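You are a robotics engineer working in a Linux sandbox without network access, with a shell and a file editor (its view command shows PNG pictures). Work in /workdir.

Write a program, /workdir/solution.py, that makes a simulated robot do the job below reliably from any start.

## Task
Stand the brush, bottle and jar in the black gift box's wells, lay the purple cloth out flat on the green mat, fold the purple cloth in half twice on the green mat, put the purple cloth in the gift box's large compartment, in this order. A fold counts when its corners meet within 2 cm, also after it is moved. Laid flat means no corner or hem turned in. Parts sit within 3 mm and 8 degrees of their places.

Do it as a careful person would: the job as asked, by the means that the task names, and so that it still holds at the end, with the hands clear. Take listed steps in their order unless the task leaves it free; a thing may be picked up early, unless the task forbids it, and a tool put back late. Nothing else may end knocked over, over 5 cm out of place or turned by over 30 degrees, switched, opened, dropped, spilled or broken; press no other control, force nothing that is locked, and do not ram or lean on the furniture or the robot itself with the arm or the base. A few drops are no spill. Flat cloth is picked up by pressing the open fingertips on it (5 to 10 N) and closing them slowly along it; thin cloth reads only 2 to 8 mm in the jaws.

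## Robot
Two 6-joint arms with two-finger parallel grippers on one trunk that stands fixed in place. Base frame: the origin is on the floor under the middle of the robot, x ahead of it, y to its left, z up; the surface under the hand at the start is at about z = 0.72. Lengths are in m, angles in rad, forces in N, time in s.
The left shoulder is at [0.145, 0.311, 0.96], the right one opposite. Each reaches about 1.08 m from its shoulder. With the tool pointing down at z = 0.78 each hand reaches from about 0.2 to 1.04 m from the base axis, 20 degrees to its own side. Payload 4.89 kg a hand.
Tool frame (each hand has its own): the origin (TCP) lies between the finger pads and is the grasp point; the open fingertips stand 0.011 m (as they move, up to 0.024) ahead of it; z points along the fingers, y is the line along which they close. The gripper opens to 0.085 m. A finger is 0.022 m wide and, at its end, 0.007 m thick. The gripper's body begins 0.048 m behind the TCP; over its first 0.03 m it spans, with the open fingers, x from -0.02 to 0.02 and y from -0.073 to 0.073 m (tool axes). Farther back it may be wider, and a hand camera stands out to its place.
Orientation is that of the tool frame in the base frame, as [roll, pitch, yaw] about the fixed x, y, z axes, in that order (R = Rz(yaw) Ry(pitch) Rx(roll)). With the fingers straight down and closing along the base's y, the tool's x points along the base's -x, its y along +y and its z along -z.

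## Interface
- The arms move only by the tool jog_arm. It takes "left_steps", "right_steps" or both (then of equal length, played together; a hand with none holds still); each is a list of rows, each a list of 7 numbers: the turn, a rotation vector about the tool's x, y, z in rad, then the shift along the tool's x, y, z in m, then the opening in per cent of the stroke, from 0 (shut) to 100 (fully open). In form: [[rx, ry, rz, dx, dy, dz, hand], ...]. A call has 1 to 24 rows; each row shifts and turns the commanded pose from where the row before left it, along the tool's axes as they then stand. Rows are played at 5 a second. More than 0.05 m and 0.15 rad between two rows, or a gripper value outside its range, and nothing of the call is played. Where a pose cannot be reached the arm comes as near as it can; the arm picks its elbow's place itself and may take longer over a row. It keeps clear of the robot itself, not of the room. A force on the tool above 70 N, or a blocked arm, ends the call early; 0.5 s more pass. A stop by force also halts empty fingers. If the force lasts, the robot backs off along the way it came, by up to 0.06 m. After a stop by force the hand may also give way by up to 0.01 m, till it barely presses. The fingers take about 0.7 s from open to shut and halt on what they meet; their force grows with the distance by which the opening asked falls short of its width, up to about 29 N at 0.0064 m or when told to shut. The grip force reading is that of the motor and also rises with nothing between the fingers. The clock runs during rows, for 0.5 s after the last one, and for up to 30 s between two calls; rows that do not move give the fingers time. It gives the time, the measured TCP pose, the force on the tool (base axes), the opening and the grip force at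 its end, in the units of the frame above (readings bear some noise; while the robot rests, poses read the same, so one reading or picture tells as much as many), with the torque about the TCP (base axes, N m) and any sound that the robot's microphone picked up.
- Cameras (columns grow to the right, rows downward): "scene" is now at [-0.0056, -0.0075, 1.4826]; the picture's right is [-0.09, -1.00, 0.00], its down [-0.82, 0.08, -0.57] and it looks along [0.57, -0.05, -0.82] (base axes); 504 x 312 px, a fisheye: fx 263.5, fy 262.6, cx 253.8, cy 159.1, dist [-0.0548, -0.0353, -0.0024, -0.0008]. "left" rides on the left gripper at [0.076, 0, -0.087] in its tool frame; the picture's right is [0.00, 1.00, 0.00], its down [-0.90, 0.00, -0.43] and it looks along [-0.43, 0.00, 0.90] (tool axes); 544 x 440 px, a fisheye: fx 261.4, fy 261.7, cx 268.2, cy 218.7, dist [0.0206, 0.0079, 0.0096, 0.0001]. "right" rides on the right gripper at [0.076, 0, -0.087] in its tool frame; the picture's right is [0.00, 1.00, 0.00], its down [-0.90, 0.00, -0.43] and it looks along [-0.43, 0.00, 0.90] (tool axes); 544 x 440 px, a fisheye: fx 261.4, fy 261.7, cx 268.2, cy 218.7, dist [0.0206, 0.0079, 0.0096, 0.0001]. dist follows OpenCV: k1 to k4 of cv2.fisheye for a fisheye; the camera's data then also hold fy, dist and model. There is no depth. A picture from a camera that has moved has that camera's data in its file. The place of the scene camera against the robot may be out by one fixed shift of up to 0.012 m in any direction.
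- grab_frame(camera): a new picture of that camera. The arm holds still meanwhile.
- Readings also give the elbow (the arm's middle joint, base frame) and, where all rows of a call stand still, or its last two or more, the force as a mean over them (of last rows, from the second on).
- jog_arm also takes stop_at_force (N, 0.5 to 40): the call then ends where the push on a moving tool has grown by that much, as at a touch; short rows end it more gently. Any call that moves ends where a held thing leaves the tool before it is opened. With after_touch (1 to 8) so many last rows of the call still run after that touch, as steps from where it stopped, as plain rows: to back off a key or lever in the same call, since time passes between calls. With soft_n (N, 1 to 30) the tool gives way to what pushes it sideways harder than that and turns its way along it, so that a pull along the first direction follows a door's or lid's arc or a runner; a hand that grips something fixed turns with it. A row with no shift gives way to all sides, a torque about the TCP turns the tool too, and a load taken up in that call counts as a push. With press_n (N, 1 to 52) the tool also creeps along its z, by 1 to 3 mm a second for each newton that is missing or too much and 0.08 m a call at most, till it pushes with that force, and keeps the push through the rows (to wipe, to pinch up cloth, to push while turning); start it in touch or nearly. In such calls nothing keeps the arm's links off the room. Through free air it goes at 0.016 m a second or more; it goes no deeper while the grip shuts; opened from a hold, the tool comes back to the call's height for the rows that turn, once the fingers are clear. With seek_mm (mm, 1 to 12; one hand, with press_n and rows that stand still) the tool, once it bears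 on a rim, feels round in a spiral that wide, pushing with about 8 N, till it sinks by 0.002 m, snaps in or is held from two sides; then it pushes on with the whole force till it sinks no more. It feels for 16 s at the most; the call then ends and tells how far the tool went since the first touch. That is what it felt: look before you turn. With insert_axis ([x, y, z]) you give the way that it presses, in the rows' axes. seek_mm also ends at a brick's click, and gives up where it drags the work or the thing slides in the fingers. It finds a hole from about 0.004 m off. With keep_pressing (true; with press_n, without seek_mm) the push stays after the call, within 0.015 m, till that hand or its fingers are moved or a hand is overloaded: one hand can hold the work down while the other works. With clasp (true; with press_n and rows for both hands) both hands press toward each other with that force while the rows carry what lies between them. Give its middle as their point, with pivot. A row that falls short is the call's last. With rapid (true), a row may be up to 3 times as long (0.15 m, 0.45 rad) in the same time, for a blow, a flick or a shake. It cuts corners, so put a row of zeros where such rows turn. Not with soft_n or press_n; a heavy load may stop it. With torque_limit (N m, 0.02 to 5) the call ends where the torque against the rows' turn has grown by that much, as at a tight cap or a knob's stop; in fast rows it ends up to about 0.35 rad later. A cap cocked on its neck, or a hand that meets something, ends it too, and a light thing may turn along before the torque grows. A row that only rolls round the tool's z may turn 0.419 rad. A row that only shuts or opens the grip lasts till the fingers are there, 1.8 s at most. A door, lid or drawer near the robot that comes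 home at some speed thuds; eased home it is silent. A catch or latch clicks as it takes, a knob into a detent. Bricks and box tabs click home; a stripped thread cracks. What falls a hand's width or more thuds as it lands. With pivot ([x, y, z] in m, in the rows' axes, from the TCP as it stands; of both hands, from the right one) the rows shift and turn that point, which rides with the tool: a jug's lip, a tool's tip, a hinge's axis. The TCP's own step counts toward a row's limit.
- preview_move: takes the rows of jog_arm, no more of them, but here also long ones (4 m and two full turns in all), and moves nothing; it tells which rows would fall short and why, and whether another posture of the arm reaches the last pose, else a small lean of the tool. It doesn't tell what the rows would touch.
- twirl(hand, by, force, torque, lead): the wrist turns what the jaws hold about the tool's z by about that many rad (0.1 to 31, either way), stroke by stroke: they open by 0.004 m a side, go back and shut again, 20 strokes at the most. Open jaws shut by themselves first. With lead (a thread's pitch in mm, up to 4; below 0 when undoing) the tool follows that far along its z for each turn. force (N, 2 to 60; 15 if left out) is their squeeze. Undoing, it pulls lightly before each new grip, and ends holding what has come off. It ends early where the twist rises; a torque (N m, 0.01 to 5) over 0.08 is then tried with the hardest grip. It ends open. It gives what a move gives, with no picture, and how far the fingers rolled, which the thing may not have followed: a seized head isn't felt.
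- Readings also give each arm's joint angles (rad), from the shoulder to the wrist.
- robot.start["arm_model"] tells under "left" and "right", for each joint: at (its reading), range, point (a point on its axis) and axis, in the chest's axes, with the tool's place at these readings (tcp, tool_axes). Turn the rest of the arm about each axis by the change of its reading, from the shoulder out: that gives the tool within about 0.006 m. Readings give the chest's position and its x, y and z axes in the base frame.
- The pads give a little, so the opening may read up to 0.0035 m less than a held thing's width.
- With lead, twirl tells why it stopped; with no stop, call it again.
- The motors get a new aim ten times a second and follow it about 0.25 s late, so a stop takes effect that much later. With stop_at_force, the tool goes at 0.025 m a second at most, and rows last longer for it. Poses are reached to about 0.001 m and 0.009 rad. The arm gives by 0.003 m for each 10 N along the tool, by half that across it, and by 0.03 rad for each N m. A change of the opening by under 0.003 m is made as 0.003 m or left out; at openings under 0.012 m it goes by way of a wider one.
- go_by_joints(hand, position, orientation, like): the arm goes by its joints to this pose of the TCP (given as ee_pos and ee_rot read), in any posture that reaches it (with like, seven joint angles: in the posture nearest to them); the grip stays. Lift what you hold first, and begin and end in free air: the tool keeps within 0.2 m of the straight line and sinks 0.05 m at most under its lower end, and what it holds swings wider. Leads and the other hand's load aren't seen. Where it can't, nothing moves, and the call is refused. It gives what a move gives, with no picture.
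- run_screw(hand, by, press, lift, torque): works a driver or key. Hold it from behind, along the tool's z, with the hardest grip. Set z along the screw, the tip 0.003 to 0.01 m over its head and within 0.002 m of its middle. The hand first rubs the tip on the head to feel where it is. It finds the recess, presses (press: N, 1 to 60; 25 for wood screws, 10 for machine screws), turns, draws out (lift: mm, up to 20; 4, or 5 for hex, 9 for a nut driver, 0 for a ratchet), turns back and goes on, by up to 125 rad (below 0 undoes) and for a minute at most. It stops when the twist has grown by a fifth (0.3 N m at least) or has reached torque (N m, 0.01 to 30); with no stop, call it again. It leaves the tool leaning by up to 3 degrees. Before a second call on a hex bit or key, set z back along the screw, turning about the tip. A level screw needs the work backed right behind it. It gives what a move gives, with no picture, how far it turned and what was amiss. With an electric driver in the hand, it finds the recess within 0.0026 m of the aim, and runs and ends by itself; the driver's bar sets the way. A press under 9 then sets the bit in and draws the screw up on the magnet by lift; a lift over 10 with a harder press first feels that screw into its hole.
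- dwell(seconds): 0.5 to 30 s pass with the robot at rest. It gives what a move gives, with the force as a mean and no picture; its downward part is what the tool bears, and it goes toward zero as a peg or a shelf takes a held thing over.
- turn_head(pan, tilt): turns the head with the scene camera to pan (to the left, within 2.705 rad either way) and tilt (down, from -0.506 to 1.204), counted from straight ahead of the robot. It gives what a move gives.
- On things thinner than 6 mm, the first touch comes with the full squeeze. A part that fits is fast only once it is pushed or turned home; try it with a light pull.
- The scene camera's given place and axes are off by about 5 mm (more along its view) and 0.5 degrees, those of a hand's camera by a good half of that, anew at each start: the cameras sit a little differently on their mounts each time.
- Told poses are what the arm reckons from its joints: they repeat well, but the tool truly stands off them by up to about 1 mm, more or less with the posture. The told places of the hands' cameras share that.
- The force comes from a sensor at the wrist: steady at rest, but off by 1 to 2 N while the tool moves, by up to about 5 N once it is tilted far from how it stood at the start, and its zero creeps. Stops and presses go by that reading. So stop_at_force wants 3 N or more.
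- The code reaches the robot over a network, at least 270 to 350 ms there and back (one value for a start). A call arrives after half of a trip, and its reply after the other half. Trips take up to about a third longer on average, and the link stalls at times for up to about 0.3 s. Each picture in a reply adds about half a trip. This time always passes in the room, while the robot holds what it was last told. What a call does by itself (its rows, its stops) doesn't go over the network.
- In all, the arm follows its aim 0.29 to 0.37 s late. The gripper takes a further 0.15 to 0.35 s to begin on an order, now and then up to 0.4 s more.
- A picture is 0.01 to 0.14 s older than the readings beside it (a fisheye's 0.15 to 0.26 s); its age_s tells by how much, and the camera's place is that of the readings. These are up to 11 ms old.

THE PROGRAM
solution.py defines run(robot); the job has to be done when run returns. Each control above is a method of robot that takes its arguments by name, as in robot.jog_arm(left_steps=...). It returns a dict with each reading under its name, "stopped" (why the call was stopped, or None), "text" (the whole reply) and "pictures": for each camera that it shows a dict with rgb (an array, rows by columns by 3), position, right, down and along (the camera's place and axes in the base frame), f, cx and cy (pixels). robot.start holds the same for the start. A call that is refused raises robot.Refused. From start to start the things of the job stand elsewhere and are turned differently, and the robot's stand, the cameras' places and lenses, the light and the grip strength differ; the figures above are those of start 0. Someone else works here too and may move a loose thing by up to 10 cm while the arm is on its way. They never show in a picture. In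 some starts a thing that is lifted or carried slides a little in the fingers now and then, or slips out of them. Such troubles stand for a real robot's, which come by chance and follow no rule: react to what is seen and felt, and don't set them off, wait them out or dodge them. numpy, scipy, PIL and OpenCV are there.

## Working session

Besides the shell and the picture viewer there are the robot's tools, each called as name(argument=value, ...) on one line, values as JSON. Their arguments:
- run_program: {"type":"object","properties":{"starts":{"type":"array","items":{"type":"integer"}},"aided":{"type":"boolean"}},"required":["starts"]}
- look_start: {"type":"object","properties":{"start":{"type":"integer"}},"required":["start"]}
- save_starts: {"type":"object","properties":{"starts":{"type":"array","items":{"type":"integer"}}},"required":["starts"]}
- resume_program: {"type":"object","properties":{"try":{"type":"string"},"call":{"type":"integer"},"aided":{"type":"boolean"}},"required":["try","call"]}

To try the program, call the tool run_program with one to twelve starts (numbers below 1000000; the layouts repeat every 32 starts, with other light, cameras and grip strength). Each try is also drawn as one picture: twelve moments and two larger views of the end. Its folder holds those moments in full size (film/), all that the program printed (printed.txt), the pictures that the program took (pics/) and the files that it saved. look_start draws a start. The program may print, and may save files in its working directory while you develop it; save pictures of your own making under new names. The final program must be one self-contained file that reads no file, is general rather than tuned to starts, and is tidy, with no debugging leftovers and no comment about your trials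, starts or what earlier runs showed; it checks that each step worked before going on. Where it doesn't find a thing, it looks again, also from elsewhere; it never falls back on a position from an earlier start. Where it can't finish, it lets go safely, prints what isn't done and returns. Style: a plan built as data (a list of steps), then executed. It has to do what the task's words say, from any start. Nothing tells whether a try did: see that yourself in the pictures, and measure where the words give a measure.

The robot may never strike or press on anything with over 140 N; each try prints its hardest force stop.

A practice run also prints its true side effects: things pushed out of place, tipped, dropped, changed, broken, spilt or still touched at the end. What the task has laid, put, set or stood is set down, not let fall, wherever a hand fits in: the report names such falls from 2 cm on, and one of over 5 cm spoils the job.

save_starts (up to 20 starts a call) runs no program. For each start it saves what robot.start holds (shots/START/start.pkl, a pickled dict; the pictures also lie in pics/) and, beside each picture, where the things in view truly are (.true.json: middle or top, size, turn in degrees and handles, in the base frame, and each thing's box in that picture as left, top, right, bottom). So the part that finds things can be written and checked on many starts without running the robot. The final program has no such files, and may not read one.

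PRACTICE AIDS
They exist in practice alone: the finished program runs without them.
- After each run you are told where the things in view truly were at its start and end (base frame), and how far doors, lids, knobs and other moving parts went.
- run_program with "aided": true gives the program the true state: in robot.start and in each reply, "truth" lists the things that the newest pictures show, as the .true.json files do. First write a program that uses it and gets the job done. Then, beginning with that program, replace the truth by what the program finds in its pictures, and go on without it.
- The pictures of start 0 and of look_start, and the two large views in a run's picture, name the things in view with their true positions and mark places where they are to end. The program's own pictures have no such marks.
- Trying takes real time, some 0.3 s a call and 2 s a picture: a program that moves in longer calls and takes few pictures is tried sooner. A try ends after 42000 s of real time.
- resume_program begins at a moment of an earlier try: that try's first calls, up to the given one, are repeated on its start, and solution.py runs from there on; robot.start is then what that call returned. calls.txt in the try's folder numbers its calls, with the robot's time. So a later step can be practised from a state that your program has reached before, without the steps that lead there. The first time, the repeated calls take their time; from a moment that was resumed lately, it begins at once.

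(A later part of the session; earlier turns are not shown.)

```bash
cd /workdir; cat dev/arms.py dev/room.py dev/sheet.py
```

```text
# ---------------------------------------------------------------- the arms

STROKE = 0.085


def fingertip(opening):
    """How far the fingertips stand ahead of the TCP."""
    return 0.024 - 0.013 * (max(opening - 0.01, 0) / 0.075) ** 2


def gripper_blocks(opening):
    """The gripper with its camera as blocks (low and high corner) in the tool's frame, for y >= 0."""
    tip, gap = fingertip(opening), opening / 2
    return np.array([[(-0.011, gap, tip - 0.038), (0.011, gap + 0.0075, tip)],
                     [(-0.014, gap, tip - 0.045), (0.014, gap + 0.016, tip - 0.026)],
                     [(-0.02, gap, -0.048), (0.02, gap + 0.031, tip - 0.045)],
                     [(-0.02, 0, -0.078), (0.02, max(gap + 0.031, 0.06), -0.048)],
                     [(-0.042, 0, -0.3), (0.042, 0.046, -0.078)],
                     [(0.04, 0, -0.13), (0.1, 0.025, -0.078)]])


def clearance(q, opening, points):
    """How far a gripper at q keeps from the points, and (but for its fingertips) from the table."""
    blocks, tool = gripper_blocks(opening), frame_of(q)
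    middles, halves = blocks.mean(1), (blocks[:, 1] - blocks[:, 0]) / 2
    upward = tool.axes[2] * (1, np.sign(-tool.axes[2, 1]), 1)
    above = (q[2] + middles @ upward - halves @ np.abs(upward))[1:].min() - TABLE
    local = tool.inverse()(points)
    local[:, 1] = np.abs(local[:, 1])
    outside = np.abs(local[:, None] - middles) - halves
    apart = np.linalg.norm(np.maximum(outside, 0), axis=2) + np.minimum(outside.max(2), 0)
    return min(above - 0.01, apart.min(initial=1.0))


class Slip(Trouble):
    """What a hand held has left it."""


class Arms:
    """Both arms, moved through poses in the base frame."""

    UPPER_ARM, FOREARM = 0.425, 0.3922
    REACH = 0.800            # shoulder to first wrist joint, a little short of a straight elbow
    WRIST_SIDE, WRIST_OUT, WRIST_BACK = 0.1333, 0.0997, 0.242
    ROLL = 2.9

    def __init__(self, robot):
        self.robot = robot
        self.readings = dict(robot.start)
        self.grip = {hand: STROKE for hand in HANDS}
        self.mount = {camera: np.zeros(6) for camera in HANDS + ("scene",)}
        chest = np.array(robot.start["chest position"])
        self.shoulder = {hand: chest + robot.start["arm_model"][hand]["point"][0] for hand in HANDS}

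    def call(self, control, **arguments):
        try:
            reply = getattr(self.robot, control)(**arguments)
        except self.robot.Refused as refusal:
            raise Trouble(f"{control} was refused: {refusal}") from None
        self.readings.update(reply)
        DBG.note(reply)  # dbg
        return reply

    def look(self, camera):
        picture = self.call("grab_frame", camera=camera)["pictures"][camera]
        view = View(picture, self.opening(camera) if camera in HANDS else None).remounted(self.mount[camera])
        DBG.saw(self, camera, view)  # dbg
        return view

    def place(self, hand):
        return np.array(self.readings[hand + "_ee_pos"], float)

    def frame(self, hand):
        return Frame(self.place(hand), Rotation.from_euler("xyz", self.readings[hand + "_ee_rot"]).as_matrix())

    def opening(self, hand):
        return self.readings[hand + "_opening"]

    def squeeze(self, hand):
        return self.readings[hand + "_grasp_force"]

    def pose(self, hand):
        q = pose_of(self.frame(hand))
        roll = self.readings[hand + "_joint angles"][6] * (1 if hand == "left" else -1)
        about = self.posture(hand, q)[0] + roll
        q[3] = about + wrap(q[3] - about)
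        return q

    def posture(self, hand, q):
        """The way the arm points with the hand at q, and how far out and up its forearm ends."""
        along = frame_of(q).axes[:, 2]
        wrist = q[:3] - self.WRIST_BACK * along - self.shoulder[hand]
        side = self.WRIST_SIDE * (1 if hand == "left" else -1)
        azimuth = bearing(wrist) + np.arcsin(np.clip(side / length(wrist[:2]), -1, 1))
        joint = wrist - self.WRIST_OUT * unit(np.cross(along, at_height(leftward(heading(azimuth)), 0)))
        return azimuth, np.array([joint[:2] @ heading(azimuth), joint[2]])

    def stretch(self, hand, q):
        """By how much q is too far for the arm."""
        return length(self.posture(hand, q)[1]) - self.REACH

    def links(self, hand, q):
        """Points along the forearm and the wrist with the hand at q."""
        azimuth, end = self.posture(hand, q)
        span = length(end)
        rise = np.arccos(np.clip((self.UPPER_ARM ** 2 + span ** 2 - self.FOREARM ** 2) / (2 * self.UPPER_ARM * span), -1, 1))
        in_plane = np.linspace(self.UPPER_ARM * heading(bearing(end) + rise), end, 6)
        points = self.shoulder[hand] + in_plane @ np.array([at_height(heading(azimuth), 0), UP])
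        aside = at_height(leftward(heading(azimuth)), 0) * self.WRIST_SIDE * (-1 if hand == "left" else 1)
        return np.vstack([points, points[-1] + aside / 2, points[-1] + aside, frame_of(q)(-UP * self.WRIST_BACK)])

    def apart(self, poses):
        """How much room is left between the two arms with the hands at these poses."""
        gripper = np.array([(0, 0, 0), (0, 0.04, -0.06), (0, -0.04, -0.06), (0.08, 0, -0.1), (0, 0, -0.16)])
        radii = np.append(np.full(9, 0.065), [0.03, 0.04, 0.04, 0.04, 0.055])
        first, second = (np.vstack([self.links(hand, q), frame_of(q)(gripper)]) for hand, q in poses.items())
        return (np.linalg.norm(first[:, None] - second, axis=2) - radii[:, None] - radii).min()

    def azimuth(self, hand, xy):
        return self.posture(hand, pose(xy, TABLE))[0]

    def unwound(self, hand, q, period=2 * np.pi):
        """Of the poses that do the same as q, the one that turns the wrist least."""
        ahead = self.posture(hand, q)[0]
        return shifted(q, yaw=ahead + wrap(q[3] - ahead, period) - q[3])

    def twist(self, hand, q):
        return abs(q[3] - self.posture(hand, q)[0])

    def leaned(self, hand, q, way=None, most=1.2):
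        """q, leaning further (outward, or along `way`) just enough to be reached; None if that fails."""
        way = unit(q[:2] - self.shoulder[hand][:2]) if way is None else way

        def excess(lean):
            return self.stretch(hand, q + pose((0, 0), 0, 0, way * lean))
        if excess(0.0) <= 0:
            return q
        if excess(most) > 0:
            return None
        return q + pose((0, 0), 0, 0, way * optimize.brentq(excess, 0.0, most, xtol=1e-3))

    def within_reach(self, hand, q):
        """The nearest pose to q that the arm reaches: leaning outward, and drawn in if that is too little."""
        inward = unit(self.shoulder[hand][:2] - q[:2])
        most = max(1.2 - length(q[4:]), 0.01)
        for step in range(150):
            reached = self.leaned(hand, shifted(q, inward * 0.004 * step), most=most)
            if reached is not None:
                ahead = self.posture(hand, reached)[0]
                return shifted(reached, yaw=np.clip(q[3], ahead - self.ROLL, ahead + self.ROLL) - q[3])
        return q

    def play(self, paths, **options):
        """Play one (pose, opening) a row for each hand named; returns why it stopped, or None."""
        rows = {hand: [] for hand in paths}
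        for hand, path in paths.items():
            before = self.frame(hand)
            for q, opening in path:
                step = before.inverse() * frame_of(q)
                rows[hand].append([*Rotation.from_matrix(step.axes).as_rotvec(), *step.place, 100 * opening / STROKE])
                before = frame_of(q)
        count = len(next(iter(rows.values())))
        for first in range(0, count, 24):
            reply = self.call("jog_arm", **{hand + "_steps": rows[hand][first:first + 24] for hand in rows}, **options)
            for hand in rows:
                self.grip[hand] = paths[hand][min(first + 24, count) - 1][1]
            if reply.get("stopped"):
                "as much as was asked" in reply["stopped"] or DBG.log("stopped", reply["stopped"][:130])  # dbg
                return reply["stopped"]
        return None

    def move(self, routes, grips=None, step=0.045, rest=0, **options):
        """Take each hand named through its list of poses, in step with the other; returns why it stopped."""
        grips = {**self.grip, **(grips or {})}
        paths = {hand: [self.pose(hand)] for hand in routes}
        for leg in range(max(len(route) for route in routes.values())):
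            ends = {hand: (paths[hand][-1], route[min(leg, len(route) - 1)]) for hand, route in routes.items()}
            count = 1
            while True:
                legs = {hand: [self.within_reach(hand, a + (b - a) * i / count) for i in range(1, count + 1)]
                        for hand, (a, b) in ends.items()}
                jumps = np.concatenate([np.diff([ends[hand][0]] + legs[hand], axis=0) for hand in legs])
                over = max(np.linalg.norm(jumps[:, :3], axis=1).max() / step,
                           np.linalg.norm(jumps[:, 3:], axis=1).max() / 0.135)
                if over <= 1 or count > 200:
                    break
                count = max(count + 1, int(count * over))
            for hand in routes:
                paths[hand] += legs[hand]
        paths = {hand: path[1:] + [path[-1]] * rest for hand, path in paths.items()}
        stopped = self.play({hand: [(q, grips[hand]) for q in path] for hand, path in paths.items()}, **options)
        if stopped and "left the tool" in stopped:
            raise Slip("it slipped from the fingers")
        shortfall = max(length(self.place(hand) - paths[hand][-1][:3]) for hand in paths)
        if shortfall > 0.006 and not stopped: DBG.log("SHORT", {h: (np.round(self.pose(h), 3), np.round(paths[h][-1], 3)) for h in paths}, self.readings["text"][:200])  # dbg
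        if shortfall > 0.02 and "stop_at_force" not in options:
            raise Trouble("an arm was held up on its way")
        return stopped

    def go(self, hand, *route, grip=None, **options):
        return self.move({hand: route}, None if grip is None else {hand: grip}, **options)

    def set_grips(self, grips, rows=2):
        return self.play({hand: [(self.pose(hand), grip)] * rows for hand, grip in grips.items()})

    def raised(self, hand, z):
        """The hand's pose, lifted to z if it is lower."""
        return shifted(self.pose(hand), z=max(0.0, z - self.place(hand)[2]))

# ---------------------------------------------------------------- the workplace

class Workplace:
    """What is known of the table, and the ways of looking at it."""

    HIGH = TABLE + 0.38      # over everything on and beside the table
    LOW = TABLE + 0.14       # over everything on the box's board
    HANDY = 0.55             # how far ahead of the robot both hands work best
    TABLE_END = 0.745        # from the mat's middle, past the box; tall furniture stands beyond

    def __init__(self, robot):
        self.arms = Arms(robot)
        self.mat = self.box = self.box_hand = None
        self.parts = {}

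    def spot(self, out, along):
        """The place so far out from the mat's middle, and so far along toward the box."""
        return self.mat + out * self.out + along * self.to_box

    def parking(self, hand):
        """Where a hand waits: high up before its shoulder, and well aside of the mat."""
        aside = self.arms.shoulder[hand][1]
        if hand == self.box_hand:
            aside = max(aside, self.spot(self.middle, 0.5)[1], key=lambda y: y * aside)
        return pose((0.5, aside), self.HIGH + 0.08)

    def bring(self, poses, grip=None, staying=()):
        """Take hands to their poses over everything in the way; park any other that is not `staying`."""
        arms, routes, z = self.arms, {}, self.LOW
        for hand, q in poses.items():
            now = arms.pose(hand)
            z = max(q[2], self.HIGH if length(now[:2] - q[:2]) > 0.33 or now[2] > self.HIGH else self.LOW)
            routes[hand] = [arms.raised(hand, z), shifted(q, z=z - q[2]), q]
        for hand in HANDS:
            if hand not in poses and hand not in staying and length(arms.pose(hand) - self.parking(hand)) > 0.03:
                routes[hand] = [arms.raised(hand, z), self.parking(hand)]
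        if routes:
            arms.move(routes, None if grip is None else dict.fromkeys(poses, grip), rest=2)

    def park(self):
        self.bring({})

    def crowding(self, hand, q):
        """How deep the arm would come into the room beside the table with the hand at q."""
        points = self.arms.links(hand, q)
        beyond = (points[:, :2] - self.mat) @ self.to_box - self.TABLE_END + 0.08
        return max(0.0, np.minimum(beyond, self.HIGH - points[:, 2]).max())

    def handiest(self, xy):
        """The hand that works at xy with the least strain."""
        def strain(hand):
            q = pose(xy, TABLE + 0.05)
            return self.arms.stretch(hand, q) + 1.5 * self.crowding(hand, self.arms.within_reach(hand, q))
        return min(HANDS, key=strain)

    def views_of(self, hand, xy, z, turns):
        """Pictures with the hand above xy and its wrist turned several ways."""
        arms = self.arms
        ahead = arms.azimuth(hand, xy)
        turns = sorted(turns, reverse=bool(arms.pose(hand)[3] > ahead))
        views = []
        for turn in turns:
            self.bring({hand: pose(xy, z, ahead + turn)}, arms.grip[hand] if arms.squeeze(hand) > 3 else STROKE)
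            views.append(arms.look(hand))
        return views

    def head_views(self, pans=(0.45, -0.45, 0.0), tilt=0.92):
        self.park()
        views = []
        for pan in pans:
            self.arms.call("turn_head", pan=pan, tilt=tilt)
            views.append(self.arms.look("scene"))
        return views

    def survey(self, attempt):
        """Find the mat and the box with the head's camera."""
        views = self.head_views(np.array([0.45, -0.45, 0.0]) * (1 + 0.5 * attempt), 0.92 + 0.15 * (-1) ** attempt * attempt)
        corners = mat_corners(views)
        if corners is None:
            raise Trouble("the green mat is not in sight")
        self.mat = corners.mean(0)
        score, self.box = max((box_roughly(view, self.mat, 0.6) for view in views), key=lambda found: found[0])
        if score < 0.5:
            raise Trouble("the gift box is not in sight")
        ways = [unit(side) for side in corners - np.roll(corners, 1, 0)]
        self.to_box = max(ways, key=lambda way: way @ (self.box.place[:2] - self.mat))
        self.out = max(leftward(self.to_box), -leftward(self.to_box), key=lambda way: way[0])
        self.left = leftward(self.out)
        self.box_hand = "left" if self.to_box @ self.left > 0 else "right"
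        self.middle = self.HANDY - self.mat @ self.out
        DBG.log("mat", self.mat, "out", self.out, "box", score, self.box.place)  # dbg

    def calibrate(self, attempt):
        """Measure how each hand's camera sits on its mount, from views of the mat's lines."""
        arms = self.arms
        for hand in HANDS:
            offset = self.mat - arms.shoulder[hand][:2]
            centre = self.mat - unit(offset) * np.clip(length(offset) - 0.65, -0.06, 0.12)
            arms.mount[hand], views = np.zeros(6), []
            for turn, aside, height in ((-2.0, 0.07, 0.28), (0.0, -0.07, 0.28), (2.0, 0.07, 0.28), (2.2, -0.05, 0.14),
                                        (0.7, 0.06, 0.14), (-0.7, -0.06, 0.14), (-2.2, 0.0, 0.14)):
                xy = centre + aside * leftward(unit(offset))
                views += self.views_of(hand, xy, TABLE + height + 0.01 * attempt, [turn])
            error = mount_error(views, centre)
            DBG.log("mount", hand, error * 1000)  # dbg
            if length(error[:3]) > 0.016 or length(error[3:]) > 0.035:
                raise Trouble(f"the {hand} camera's views of the mat do not agree")
            arms.mount[hand] = error

    def find_box(self, hand):
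        """Measure where the box stands now, looking wider for it if it has gone from its place."""
        for attempt in range(3):
            wells = self.box((0.09, 0.0, 0.0))[:2]
            views = self.views_of(hand, wells, self.LOW + 0.01, (-1.57, 0.0, 1.57))
            box, share = box_closely(views, self.box)
            DBG.box(box, share)  # dbg
            if share > 0.45:
                moved, self.box = length(box.place - self.box.place), box
                if moved < 0.03:
                    return
            elif attempt == 0:
                view, = self.views_of(hand, self.box.place[:2], self.HIGH, [0.0])
                self.box = box_roughly(view, self.box.place, 0.15)[1]
            else:
                self.box = max((box_roughly(view, self.mat, 0.6) for view in self.head_views()), key=lambda f: f[0])[1]
        raise Trouble("the gift box could not be measured")

    def find_part(self, part):
        """Find roughly where a part is, with ever wider looks."""
        known = self.parts.get(part.name)
        centre = self.box.place[:2] if known is None else known.place[:2]
        away = unit(centre - self.arms.shoulder[self.handiest(centre)][:2])
        for xy in (centre, centre + 0.15 * away, (centre + self.mat) / 2, centre - 0.15 * away):
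            views = self.views_of(self.handiest(xy), xy, self.HIGH - 0.03, (-2.0, 0.0, 2.0))
            for each in PARTS:
                if each is part or each.name not in self.parts:
                    frame, overlap = spot_part(each, views, xy, 0.42)
                    DBG.part("spot", each, frame, overlap)  # dbg
                    if overlap > 0.45:
                        self.parts[each.name] = frame
                    elif each is part:
                        self.parts.pop(part.name, None)
            if part.name in self.parts:
                return
        raise Trouble(f"the {part.name} is not in sight")

    def measure_part(self, part, hand):
        """Measure a part from close by; False if it is not near where it was last seen."""
        for _ in range(3):
            xy = self.parts[part.name](UP * part.height / 2)[:2]
            views = self.views_of(hand, xy, self.LOW, (-1.57, 0.0, 1.57))
            frame, overlap = spot_part(part, views, xy, 0.14)
            if overlap > 0.45:
                frame, overlap = part_closely(part, views, frame, (1.5, 0.8))
            DBG.part("measure", part, frame, overlap)  # dbg
            if overlap <= 0.45:
                return False
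            self.parts[part.name] = frame
            if length(frame(UP * part.height / 2)[:2] - xy) < 0.025 and overlap > 0.58:
                return True
        return False

    def floor(self, xy):
        """How far above the table the fingertips would come to bear at xy."""
        inside = (np.abs(self.box.inverse()(at_height(xy, TABLE))[:2]) < BOX[:2] / 2).all()
        return self.box(COMPARTMENT)[2] - TABLE if inside else 0.0

    def obstacles(self, but=None):
        """Points on the box and on the parts."""
        rim = oblong(BOX[:2] - BOX_WALL, 0.004)[0]
        clouds = [self.box(at_height(rim, z)) for z in (BOX[2], BOX[2] - 0.012)]
        for part in PARTS:
            if part is not but and part.name in self.parts:
                points = np.vstack([piece.points for piece in part.pieces])
                if not part.round:
                    points = at_height(oblong((part.width, 0.1), 0.005)[0], part.height)
                clouds.append(self.parts[part.name](points))
        return np.vstack(clouds)

# ---------------------------------------------------------------- seeing the cloth

SIDE = 0.287                 # the cloth's edge

Tip = namedtuple("Tip", "place angle inward")


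def purpleness(view):
    red, blue, _ = view.tints()
    return np.minimum(red + blue - 0.36, 2 * np.minimum(red + 0.03, blue - 0.15))


class Outline:
    """The cloth's outline from above, anticlockwise in even steps."""

    STEP = 0.002

    def __init__(self, points, cut_off):
        closed = np.vstack([points, points[:1]])
        run = np.append(0, np.cumsum(np.linalg.norm(np.diff(closed, axis=0), axis=1)))
        self.points = np.stack([np.interp(np.arange(0, run[-1], self.STEP), run, column) for column in closed.T], 1)
        shape = (self.points * 1000).astype(np.float32)
        if cv2.contourArea(shape, oriented=True) < 0:
            self.points = self.points[::-1]
        moments = cv2.moments(shape)
        self.share = moments["m00"] * 1e-6 / SIDE ** 2
        self.centre = np.array([moments["m10"], moments["m01"]]) / moments["m00"] / 1000
        self.cut_off = cut_off
        self.corners = self._fitted_corners()
        self.sides = np.linalg.norm(np.roll(self.corners, -1, 0) - self.corners, axis=1)
        self.gaps = np.array([length(self.nearest(corner) - corner) for corner in self.corners])

    def _fitted_corners(self):
        """Where straight lines through the middle parts of the four sides meet."""
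        rough, lines = rectangle_round(self.points), []
        for start, end in zip(rough, np.roll(rough, -1, 0)):
            way, span = unit(end - start), length(end - start)
            along, inward = (self.points - start) @ way, (self.points - start) @ leftward(way)
            on_side = (np.abs(along / span - 0.5) < 0.36) & (inward < 0.03)
            if on_side.sum() < 12:
                return rough
            slope, offset = np.polyfit(along[on_side], inward[on_side], 1)
            normal = leftward(way) - np.clip(slope, -0.3, 0.3) * way
            lines.append((normal, normal @ start + offset))
        return np.array([np.linalg.solve([a[0], b[0]], [a[1], b[1]]) for a, b in zip(lines[-1:] + lines, lines)])

    def nearest(self, xy):
        return self.points[np.linalg.norm(self.points - xy, axis=1).argmin()]

    def depth(self, points):
        """How far inside the outline each point lies."""
        shape = (self.points * 1000).astype(np.float32)
        return np.array([cv2.pointPolygonTest(shape, tuple(point * 1000), True) for point in points]) / 1000

    def tips(self, bluntest=2.4, span=0.024):
        """The places where the outline comes to a point."""
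        steps = int(span / self.STEP)
        ahead, behind = (np.arctan2(*(np.roll(self.points, shift, 0) - self.points).T[::-1]) for shift in (-steps, steps))
        angles = (behind - ahead) % (2 * np.pi)
        sharpest = ndimage.minimum_filter1d(angles, 3 * steps // 2, mode="wrap")
        return [Tip(self.points[i], angles[i], heading(ahead[i] + angles[i] / 2))
                for i in np.flatnonzero((angles == sharpest) & (angles < max(bluntest, angles.min() + 0.01)))]

    def hems(self):
        """Pairs of tips that may be the two ends of one hem, each with how much speaks against that."""
        found = []
        for first, second in itertools.permutations(self.tips(2.5), 2):
            way, span = unit(second.place - first.place), length(second.place - first.place)
            if not 0.72 * SIDE < span < 1.08 * SIDE or leftward(way) @ (self.centre - first.place) < 0:
                continue
            bulge = np.abs(self.depth(np.linspace(first.place, second.place, 12))).max()
            inward = [unit(leftward(way) + way), unit(leftward(way) - way)]
            skew = sum(abs(wrap(bearing(tip.inward) - bearing(ideal))) + 0.5 * abs(tip.angle - 1.65)
                       for tip, ideal in zip((first, second), inward))
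            ends = [Tip(tip.place, tip.angle, unit(tip.inward + ideal)) for tip, ideal in zip((first, second), inward)]
            found.append((skew + 25 * bulge + 15 * max(0.0, 0.96 * SIDE - span), ends))
        return found


def cloth_outline(views, near, half=0.4, cell=0.0015, z=TABLE + 0.002):
    """The outline that all the views agree on, or None where they show no cloth."""
    chart = Chart(near, half, cell, z)
    score = np.min([np.where(view.shows(chart.points), view.sample(purpleness(view), chart.points), np.inf) for view in views], 0)
    unseen = np.isinf(score)
    mask = ndimage.binary_opening(ndimage.binary_closing((score > 0) & ~unseen, iterations=2))
    for points, area in chart.patches(mask)[:1]:
        if area > 0.003:
            columns, rows = chart.cells(points).round().astype(int).T
            cut_off = ndimage.binary_dilation(unseen, iterations=3, border_value=1)[rows, columns].any()
            return Outline(ndimage.gaussian_filter1d(points, 1.0, axis=0, mode="wrap"), bool(cut_off))
    return None
```

```bash
cd /workdir; cat dev/dbg.py dev/grid.py; ls runs/ | tail -14; ls runs/013_start8 runs/013_start8/d | head -80; cut -c1-220 runs/013_start8/log.txt
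```

```text
import time, os, pickle, traceback
class _Dbg:
    def __init__(self):
        self.f = open('log.txt', 'w'); self.n = 0; self.arms = None; self.truth = {}; self.t0 = time.time(); self.views = 0
        os.makedirs('d', exist_ok=True)
    def now(self):
        return self.arms.readings['t'] if self.arms else 0
    def log(self, *a):
        with np.printoptions(precision=4, suppress=True, linewidth=200):
            print('%6.1f' % self.now(), *a, file=self.f, flush=True)
    def note(self, r):
        for t in r.get('truth') or []:
            self.truth[t['name']] = t
    def saw(self, arms, cam, view):
        self.arms = arms; self.note(arms.readings); self.views += 1
        view.id = self.views; view.cam = cam; self.last = view
        pickle.dump(dict(view={k: v for k, v in view.__dict__.items()}, truth=dict(self.truth), readings={k: v for k, v in arms.readings.items() if k not in ('pictures', 'truth', 'text', 'arm_model')}), open('d/v%03d.pkl' % self.views, 'wb'))
    def corners(self):
        t = self.truth.get('purple cloth')
        return None if t is None else np.array(t['own_corners'])
    def cloth(self, tag):
        t = self.truth.get('purple cloth')
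        if t:
            c = np.array(t['own_corners'])
            self.log(tag, 'TRUE open', t['lies_open'], 'top', t['top_z'], 'sides', np.linalg.norm(c - np.roll(c, -1, 0), axis=1).round(3), t['own_corners'], {k: v for k, v in t.items() if k not in ('name','centre','corners','own_corners','lies_open','top_z','box')})
    def pic(self, tag, view, centre, half=0.27, marks=(), outline=None, z=0.722, size=360):
        ch = Chart(centre, half, 2 * half / size, z)
        im = view.sample(view.rgb, ch.points).copy()
        P = lambda p: tuple(int(round(x)) for x in ch.cells(p[:2]))
        if outline is not None:
            for p in outline[::3]: cv2.circle(im, P(p), 0, (255, 255, 255), -1)
        c = self.corners()
        if c is not None:
            for p in c: cv2.circle(im, P(p), 4, (255, 255, 0), 1)
        for p in marks: cv2.drawMarker(im, P(p), (255, 0, 0), cv2.MARKER_CROSS, 9, 1)
        im = np.ascontiguousarray(im.transpose(1, 0, 2)[::-1, ::-1])
        self.save(tag, im)
    def save(self, tag, im):
        self.n += 1
        cv2.imwrite('d/%03d_%s.png' % (self.n, tag), im[..., ::-1])
    NAMES = {'brush': 'velvet brush', 'bottle': 'cleaner bottle', 'jar': 'stylus gel jar'}
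    def box(self, box, share):
        t = self.truth.get('black gift box')
        self.log('box', round(share, 2), t and ((box.place - t['centre'] + UP * 0.015) * 1000).round(1), t and round(np.degrees(wrap(bearing(box.axes[:, 0]) - np.radians(t['yaw']))), 1), 'tilt', round(np.degrees(box.tilt()), 1))
    def part(self, tag, part, frame, overlap):
        t = self.truth.get(self.NAMES[part.name])
        self.log(tag, part.name, round(overlap, 2), frame and t and ((frame(UP * part.height / 2) - t['centre']) * 1000).round(1), frame and round(np.degrees(frame.tilt())), t and t['tilt'])
    def inhand(self, tag, fitter, part, hand, held):
        v = fitter.arms.look(hand); t = self.truth.get(self.NAMES[part.name]); tool = fitter.arms.frame(hand)
        want = tool * held.inverse(); f, o = part_closely(part, [v], want, (3, 1.5, 0.8)); m = UP * part.height / 2
        self.log('  inhand', tag, 'v', v.id, 'true', t and ((t['centre'] - want(m)) @ tool.axes * 1000).round(1), t and t['tilt'], 'seen', ((f(m) - want(m)) @ tool.axes * 1000).round(1), round(o, 2), 'open', fitter.arms.opening(hand))
        self.save(tag + part.name, v.rgb[100:380, 130:410])
    def seat(self, part):
        t, b = self.truth.get(self.NAMES[part.name]), self.truth.get('black gift box')
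        if t and b:
            self.log('  TRUE seat', part.name, ((np.array(t['centre']) - b['centre'] + UP * (0.015 - part.height / 2)) @ turned(UP * np.radians(b['yaw'])) * 1000).round(1), 'tilt', t['tilt'], 'box', b['centre'], b['yaw'])
    def state(self, tag, room, outline=None, half=0.22, marks=()):
        """true corners in the table's frame (out, to_box, height), mm"""
        t = self.truth.get('purple cloth')
        if t:
            c = np.array(t['own_corners']); r = np.c_[(c[:, :2] - room.mat) @ room.out, (c[:, :2] - room.mat) @ room.to_box, c[:, 2] - TABLE]
            self.log(tag, 'v', self.views, 'open', t['lies_open'], 'top', round((t['top_z'] - TABLE) * 1000), 'sides', (np.linalg.norm(c - np.roll(c, -1, 0), axis=1) * 1000).round().astype(int), (r * 1000).round().astype(int).tolist())
        if outline is not None:
            self.log('     seen', round(outline.share, 2), (outline.sides * 1000).round().astype(int), 'gaps', (outline.gaps * 1000).round().astype(int))
            self.pic(tag, self.last, outline.centre, half, marks, None)
    def held(self, tag, arms, hands, way, pic=False):
        """true corners against the fingertips (along way, leftward, up), mm"""
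        self.truth.pop('purple cloth', None); v = arms.look(hands[0])
        if self.corners() is None: arms.look('scene')
        c = self.corners()
        if c is None: return
        for h in hands:
            d = c - arms.frame(h)(UP * 0.024); near = np.argsort(np.linalg.norm(d, axis=1))[:2 if len(hands) == 2 else 4]
            self.log('    ', tag, h, 'opening', arms.opening(h), (np.c_[d[near, :2] @ way, d[near, :2] @ leftward(way), d[near, 2]] * 1000).round().astype(int).tolist())
        if pic: self.save(tag, v.rgb[60:400, 100:440])
    def folded(self, times, way):
        c = self.corners()
        if c is None: return
        R = np.c_[way, leftward(way)]
        if times == 1:
            pairs = min(([(0, 1), (3, 2)], [(0, 3), (1, 2)]), key=lambda ps: sum(length(c[a] - c[b]) for a, b in ps))
            self.log('FOLDED1', [(round(length(c[a] - c[b]) * 1000), (np.append((c[a] - c[b])[:2] @ R, (c[a] - c[b])[2]) * 1000).round().astype(int).tolist()) for a, b in pairs])
        else:
            self.log('FOLDED2', round(np.linalg.norm(c[:, None] - c, axis=2).max() * 1000), (np.c_[(c - c.mean(0))[:, :2] @ R, c[:, 2] - TABLE] * 1000).round().astype(int).tolist())
DBG = _Dbg()
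START = int(os.getcwd().split('start')[-1]) if 'start' in os.getcwd() else 0

"""grid.py RUNPREFIX CELL [pattern] : one row per start of the debug pictures"""
import sys,glob,re,os
from PIL import Image, ImageDraw
pre,cell=sys.argv[1],int(sys.argv[2]); pat=sys.argv[3] if len(sys.argv)>3 else ''
only=sys.argv[4].split(',') if len(sys.argv)>4 else None
runs=sorted(glob.glob(f'/workdir/runs/{pre}_*'),key=lambda r:int(re.findall(r'start(\d+)',r)[0]))
if only: runs=[r for r in runs if re.findall(r'start(\d+)',r)[0] in only]
rows=[[(re.findall(r'start(\d+)',r)[0],f) for f in sorted(glob.glob(r+'/d/*.png')) if re.search(pat,os.path.basename(f))] for r in runs]
maxc=2000//cell
if max(map(len,rows))>maxc or max(map(len,rows))*2<=maxc or os.environ.get('FLOW'):
    flat=[x for r in rows for x in r]; rows=[flat[i:i+maxc] for i in range(0,len(flat),maxc)]
W=Image.new('RGB',(cell*max(map(len,rows)),cell*len(rows)))
for i,r in enumerate(rows):
    for j,(s,f) in enumerate(r):
        im=Image.open(f).convert('RGB'); im.thumbnail((cell,cell),Image.LANCZOS) if max(im.size)>=cell else None
        if max(im.size)<cell: k=cell/max(im.size); im=im.resize((int(im.width*k),int(im.height*k)),Image.LANCZOS)
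        ImageDraw.Draw(im).text((2,2),s+':'+os.path.basename(f)[:-4],fill=(255,255,0))
        W.paste(im,(j*cell,i*cell))
W.save('/workdir/v/a.png'); print(W.size)
012_start8
012_start9
013_start10
013_start13
013_start16
013_start19
013_start20
013_start21
013_start25
013_start27
013_start31
013_start4
013_start8
013_start9
runs/013_start8:
calls.txt
d
film
film.png
log.txt
pics
printed.txt
solution.py

runs/013_start8/d:
001_heap.png
002_kite.png
003_hem.png
004_hem.png
005_hem.png
006_hem.png
007_rough.png
008_carried1.png
009_fold1.png
010_pinched2.png
011_again.png
012_pinched2.png
013_carried2.png
014_fold2.png
015_pinched3.png
016_hanging.png
017_stowed.png
v001.pkl
v002.pkl
v003.pkl
v004.pkl
v005.pkl
v006.pkl
v007.pkl
v008.pkl
v009.pkl
v010.pkl
v011.pkl
v012.pkl
v013.pkl
v014.pkl
v015.pkl
v016.pkl
v017.pkl
v018.pkl
v019.pkl
v020.pkl
v021.pkl
v022.pkl
v023.pkl
v024.pkl
v025.pkl
v026.pkl
v027.pkl
v028.pkl
v029.pkl
v030.pkl
v031.pkl
v032.pkl
v033.pkl
v034.pkl
v035.pkl
v036.pkl
v037.pkl
v038.pkl
v039.pkl
v040.pkl
v041.pkl
v042.pkl
v043.pkl
v044.pkl
v045.pkl
v046.pkl
v047.pkl
v048.pkl
v049.pkl
v050.pkl
v051.pkl
v052.pkl
   8.4 mat [ 0.758 -0.214] out [ 1. -0.] box 0.7521817684173584 [0.718 0.201 0.728]
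  43.6 mount left [-1.1922  2.6646 -1.7384  1.0875  2.3713 -1.6558]
  81.4 mount right [-2.4181  2.5078 -1.7279  3.3512 -3.1614 -5.856 ]
  81.4 {'pin': 1, 'unpinch': 4, 'two': 0.53, 'corner': (0.009, 0.046), 'cap': 600, 'fold1': (-0.004, 0.038, 0.018, 0.024), 'fold2': [(0.003, 0.038, 10, 0.0), (-0.005, 0.042, 10, 0.0), (0.003, 0.042, 10, 0.08), (-0.005, 0
  98.6 heap v 21 open 0.24 top 52 sides [119 118 223 125] [[-198, -324, 46], [-308, -319, 1], [-373, -417, 1], [-259, -225, 1]]
  98.6      seen 0.24 [ 94 172 149 152] gaps [22  6  9  1]
 111.5      nip right [ 0.75 -0.3  -0.   -0.  ] from 0.042 holds 0.0035 True
 127.8 kite v 23 open 0.34 top 41 sides [ 35 127 175 222] [[-312, -18, 2], [-297, 14, 1], [-192, -58, 3], [-236, -227, 5]]
 127.8      seen 0.32 [ 95 243 159 296] gaps [48 23  9 33]
 140.8      nip left [ 0.75 -1.71 -0.   -0.  ] from 0.042 holds 0.0029 True
 148.9      span 0.208 0.281
 148.9      taut left opening 0.0029 [[9, 36, -26], [-20, -123, -137]]
 148.9      taut right opening 0.0035 [[18, -2, -13], [27, 155, -138]]
 166.5      best hem 2.11 (0.54, array([-1.,  0.]), np.float64(1.54))
 166.5 hem v 25 open 0.43 top 44 sides [188 256 207 201] [[-198, 47, 1], [-99, 207, 1], [-254, 3, 1], [-89, -122, 1]]
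 166.5      seen 0.45 [247 193 168 234] gaps [ 7 22 59 14]
 173.1      still there 8 626
 182.4      nip left [0.74 0.34 0.   0.  ] from 0.046 holds 0.0029 True
 189.0      nip right [ 0.74  1.67  0.   -0.  ] from 0.046 holds 0.0 False
 199.8      nip right [0.74 1.67 0.   0.  ] from 0.057999999999999996 holds 0.0084 True
 206.2      span 0.146 0.184
 206.2      taut left opening 0.0029 [[-10, 6, -17], [-11, -181, -66]]
 206.2      taut right opening 0.0023 [[-10, 4, -66], [-9, 191, -17]]
 225.7      best hem 1.69 (0.13, array([ 1., -0.]), np.float64(1.61))
 225.7 hem v 29 open 0.7 top 38 sides [265 193 113 178] [[-191, 128, 1], [-456, 134, 2], [-382, -44, 1], [-270, -32, 1]]
 225.7      seen 0.73 [213 253 261 280] gaps [23 35  8 22]
 241.7      nip left [ 0.74 -0.97  0.    0.  ] from 0.046 holds 0.0017 True
 248.3      nip right [ 0.74  0.65  0.   -0.  ] from 0.046 holds 0.0032 True
 254.4      span 0.129 0.164
 254.4      taut left opening 0.0017 [[20, 4, -34], [-13, -168, -22]]
 254.4      taut right opening 0.0032 [[-13, -3, -22], [20, 169, -34]]
 271.7      best hem 1.62 (1.33, array([-1.,  0.]), np.float64(0.94))
 271.7 hem v 33 open 0.66 top 30 sides [285 142 223 188] [[-48, 124, 1], [-325, 57, 6], [-336, -85, 4], [-115, -52, 1]]
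 271.7      seen 0.68 [218 297 220 286] gaps [ 6 63 37 17]
 287.6      nip left [ 0.74 -0.72 -0.   -0.  ] from 0.046 holds 0.002 True
 294.2      nip right [ 0.74  1.07 -0.   -0.  ] from 0.046 holds 0.0029 True
 300.5      span 0.186 0.206
 300.5      taut left opening 0.002 [[-9, 17, -10], [-10, -217, -12]]
 300.5      taut right opening 0.0029 [[-9, -11, -11], [-8, 223, -9]]
 320.1      best hem 0.29 (-0.06, array([ 1., -0.]), np.float64(0.39))
 320.1 hem v 37 open 0.94 top 18 sides [257 275 290 277] [[-461, 151, 11], [-444, -105, 2], [-169, -115, 3], [-185, 175, 1]]
 320.1      seen 0.98 [277 293 299 284] gaps [16 21  9 10]
 335.9      nip left [ 0.74 -0.77 -0.    0.01] from 0.046 holds 0.002 True
 342.5      nip right [ 0.74  0.86  0.   -0.01] from 0.046 holds 0.0012 True
 353.4      nip right [ 0.74  0.86 -0.   -0.  ] from 0.057999999999999996 holds 0.0099 True
 358.7      span 0.193 0.222
 358.7      taut left opening 0.002 [[8, 12, -25], [9, -224, -12]]
 358.7      taut right opening 0.0096 [[9, -2, -11], [-24, -22, -215]]
 380.1 rough v 41 open 0.98 top 13 sides [282 276 291 284] [[-158, 180, 8], [-141, -101, 5], [135, -103, 4], [126, 188, 1]]
 380.1      seen 1.0 [286 286 294 289] gaps [ 7 10  8  9]
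 397.3      nip left [ 0.74 -1.56  0.   -0.  ] from 0.038 holds 0.002 True
 403.9      nip right [ 0.74 -1.57  0.    0.  ] from 0.038 holds 0.0023 True
 403.9      pinched1 left opening 0.002 [[0, 12, 10], [238, 22, -13]]
 403.9      pinched1 right opening 0.0023 [[-1, -16, 2], [251, -17, -9]]
 408.7      carried1 left opening 0.002 [[-1, 12, 9], [16, 20, -11]]
 408.7      carried1 right opening 0.0023 [[0, -16, 2], [26, -13, -6]]
 423.5 far {'left': array([129., 190.]), 'right': array([ 137., -104.])}
 423.5 fold1 v 47 open 0.47 top 32 sides [282  45 291  35] [[110, 181, 32], [96, -100, 11], [140, -98, 4], [121, 192, 1]]
 423.5      seen 0.47 [291 143 293 123] gaps [1 3 6 4]
 423.5 FOLDED1 [(35, [-11, -11, 31]), (45, [-44, -2, 7])]
 438.1      nip right [0.74 0.03 0.   0.  ] from 0.038 holds 0.0032 True
 439.3 fold2 pinch 0.003 0.038 10 0.0
 439.3      pinched2 right opening 0.0032 [[-9, -12, 15], [-30, -56, -4], [225, -51, 0], [235, -64, -31]]
 451.0 again v 50 open 0.44 top 33 sides [271  47 281  36] [[110, 174, 33], [84, -95, 19], [129, -96, 6], [122, 185, 1]]
 451.0      seen 0.45 [291 141 277 123] gaps [1 9 7 3]
 451.0 FOLDED1 [(36, [-12, -11, 32]), (47, [-45, 1, 13])]
 463.7      nip right [ 0.74  0.03 -0.    0.  ] from 0.042 holds 0.0035 True
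 464.9 fold2 pinch -0.005 0.042 10 0.0
 464.9      pinched2 right opening 0.0035 [[-9, -12, 22], [-33, -46, 1], [222, -51, 0], [232, -63, -31]]
 469.5      carried2 right opening 0.0035 [[-4, -13, 35], [37, -39, -7], [-32, -47, 0], [34, -66, -14]]
 482.9 goal [ 60. 183.]
 482.9 fold2 v 55 open 0.22 top 40 sides [35 70 59 28] [[97, 187, 7], [73, 190, 32], [117, 135, 31], [124, 185, 1]]
 482.9      seen 0.21 [127 142 130 133] gaps [2 5 2 9]
 482.9 FOLDED2 70 [[13, 5, 7], [16, 29, 32], [-40, -13, 31], [10, -21, 1]]
 497.9 box 0.99 [-1.   0.4  0.4] -0.2 tilt 0.3
 514.6      nip right [ 0.74 -0.78  0.07  0.07] from 0.048 holds 0.0035 True
 515.8 stow pinch ('vertex', 0.0, 0.048, 9, 0.1)
 515.8      pinched3 right opening 0.0035 [[-100, 18, 0], [-105, -51, -21], [-113, -26, -32], [-131, -5, -37]]
 524.0      hanging right opening 0.0035 [[-12, 24, -153], [9, 39, -154], [12, 58, -151], [-2, 57, -153]]
 548.1 home [-29. 384.] off lead/left [21.  5.]
 548.1 stowed v 63 open 0.22 top 57 sides [39 56 57 15] [[-7, 452, 13], [-21, 416, 13], [-75, 430, 13], [-19, 443, 13]]
 548.1      seen 0.21 [105 144 139 141] gaps [ 4 12  9 15]
 548.1 FOLDED2 71 [[3, 29, 13], [21, -5, 13], [-25, -37, 13], [2, 14, 13]]
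 548.1 real 3283.395942211151
```

```bash
cd /workdir; python dev/grid.py 013 250 'rough|carried1|fold1|carried2|fold2|hanging|stowed' 8,13,25; for s in 13 25; do echo == $s; grep -E "pin'|rough|pinched|carried|far|fold|FOLD|stow" runs/013_start$s/log.txt | cut -c1-200 | tail -32; done
```

```text
(2000, 1000)
== 13
  83.1 {'pin': 1, 'unpinch': 4, 'two': 0.53, 'corner': (0.009, 0.046), 'cap': 600, 'fold1': (0.002, 0.038, 0.018, 0.03), 'fold2': [(-0.005, 0.042, 7, 0.08), (0.003, 0.038, 10, 0.0), (-0.005, 0.042, 10
 333.6 rough v 37 open 0.91 top 24 sides [203 244 295 236] [[-99, -196, 1], [-105, 7, 6], [125, 87, 5], [137, -208, 3]]
 392.4 rough v 41 open 0.92 top 22 sides [237 211 257 275] [[-102, -156, 1], [-35, 71, 3], [175, 94, 1], [173, -163, 3]]
 444.6 rough v 45 open 0.96 top 14 sides [273 255 287 280] [[177, -163, 1], [-94, -129, 1], [-101, 126, 4], [186, 117, 4]]
 468.0      pinched1 left opening 0.0023 [[-1, -8, 5], [245, 17, -14]]
 468.0      pinched1 right opening 0.0029 [[-1, -8, -1], [8, 241, 6]]
 472.8      carried1 left opening 0.0023 [[-1, -8, 6], [30, 14, -8]]
 472.8      carried1 right opening 0.0029 [[0, -7, -1], [19, -11, 0]]
 487.3 far {'left': array([ 174., -172.]), 'right': array([187., 122.])}
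 487.3 fold1 v 51 open 0.46 top 25 sides [ 45 258  28 283] [[173, -167, 1], [139, -141, 14], [151, 117, 15], [179, 116, 10]]
 487.3 FOLDED1 [(45, [35, 24, -13]), (28, [28, 0, -5])]
 501.4 fold2 pinch -0.005 0.042 7 0.08
 501.4      pinched2 left opening 0.0043 [[2, 43, 19], [-26, 58, 4], [240, 34, -20], [240, 61, -25]]
 506.0      carried2 left opening 0.0043 [[2, 34, 16], [37, 37, 0], [-32, 53, 10], [37, 63, -6]]
 522.5 fold2 v 56 open 0.24 top 43 sides [36 19 29 47] [[176, 94, 43], [154, 105, 17], [153, 122, 9], [181, 120, 4]]
 522.5 FOLDED2 50 [[-16, 11, 43], [-6, -12, 17], [11, -14, 9], [10, 15, 4]]
 569.5 stow pinch ('vertex', 0.0, 0.048, 9, 0.1)
 569.5      pinched3 right opening 0.0049 [[-107, 13, -23], [-113, -10, 2], [-117, 27, -32], [-137, 6, -35]]
 599.3 stowed v 68 open 0.2 top 66 sides [33 52 12 22] [[169, 392, 20], [151, 365, 16], [197, 387, 25], [190, 386, 15]]
 599.3 FOLDED2 52 [[-5, 11, 20], [27, 16, 16], [-13, -17, 25], [-9, -11, 15]]
== 25
  86.0 {'pin': 1, 'unpinch': 4, 'two': 0.53, 'corner': (0.009, 0.046), 'cap': 600, 'fold1': (-0.004, 0.028, 0.015, 0.015), 'fold2': [(0.003, 0.038, 10, 0.0), (-0.005, 0.042, 10, 0.0), (0.003, 0.042, 1
 273.5 rough v 33 open 0.9 top 17 sides [230 260 288 252] [[171, -159, 5], [-59, -150, 1], [-106, 106, 1], [182, 93, 1]]
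 337.6 rough v 37 open 0.94 top 15 sides [252 257 290 280] [[-93, -180, 1], [-66, 71, 1], [189, 106, 1], [187, -184, 2]]
 389.9 rough v 41 open 0.97 top 11 sides [280 279 284 288] [[-117, 102, 1], [162, 80, 10], [160, -199, 2], [-124, -186, 1]]
 413.5      pinched1 left opening 0.0016 [[0, 8, 7], [267, 9, -12]]
 413.5      pinched1 right opening 0.0027 [[-10, -9, -9], [236, -10, -5]]
 418.7      carried1 left opening 0.0016 [[0, 8, 7], [14, 9, -8]]
 418.7      carried1 right opening 0.0027 [[-5, -13, -1], [-13, -9, -7]]
 435.8 far {'left': array([ 162., -200.]), 'right': array([171.,  88.])}
 435.8 fold1 v 47 open 0.51 top 25 sides [ 49 282  12 279] [[201, 75, 1], [154, 87, 9], [160, -195, 1], [157, -200, 11]]
 435.8 FOLDED1 [(49, [48, 10, -8]), (12, [-3, 5, 10])]
 455.3 fold2 pinch 0.003 0.038 10 0.0
 455.3      pinched2 left opening 0.0024 [[-23, 43, -25], [-29, 50, 2], [241, 29, -24], [234, 77, -33]]
 471.0 FOLDED1 [(50, [47, 13, -9]), (16, [4, 5, 15])]
 498.9 fold2 pinch -0.005 0.042 10 0.0
 498.9      pinched2 left opening 0.0032 [[-36, 41, 4], [-35, 50, 7], [226, 32, -22], [218, 80, -31]]
 514.8 FOLDED1 [(50, [47, 15, -9]), (9, [0, 9, 0])]
 533.9 fold2 pinch 0.003 0.042 10 0.08
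 533.9      pinched2 left opening 0.0035 [[-32, 44, -2], [-35, 51, -3], [229, 34, -22], [220, 83, -31]]
 538.4      carried2 left opening 0.0035 [[40, 33, -3], [-30, 47, 1], [-33, 48, -3], [31, 82, -12]]
 556.1 fold2 v 58 open 0.28 top 31 sides [52 42 28 33] [[201, 57, 1], [152, 73, 9], [189, 58, 23], [186, 84, 12]]
 556.1 FOLDED2 52 [[-9, 20, 1], [1, -30, 9], [-9, 8, 23], [16, 2, 12]]
 588.7 stow pinch ('open', -0.005, 0.048, 9, 0.14)
 588.7      pinched3 right opening 0.0032 [[8, 34, -3], [23, 59, 19], [-8, 76, 6], [23, 76, -26]]
 618.0 stowed v 66 open 0.25 top 57 sides [47 57 40 22] [[22, 584, 13], [5, 542, 24], [36, 589, 35], [1, 581, 17]]
 618.0 FOLDED2 57 [[-4, 11, 13], [4, -34, 24], [-16, 19, 35], [16, 4, 17]]
```

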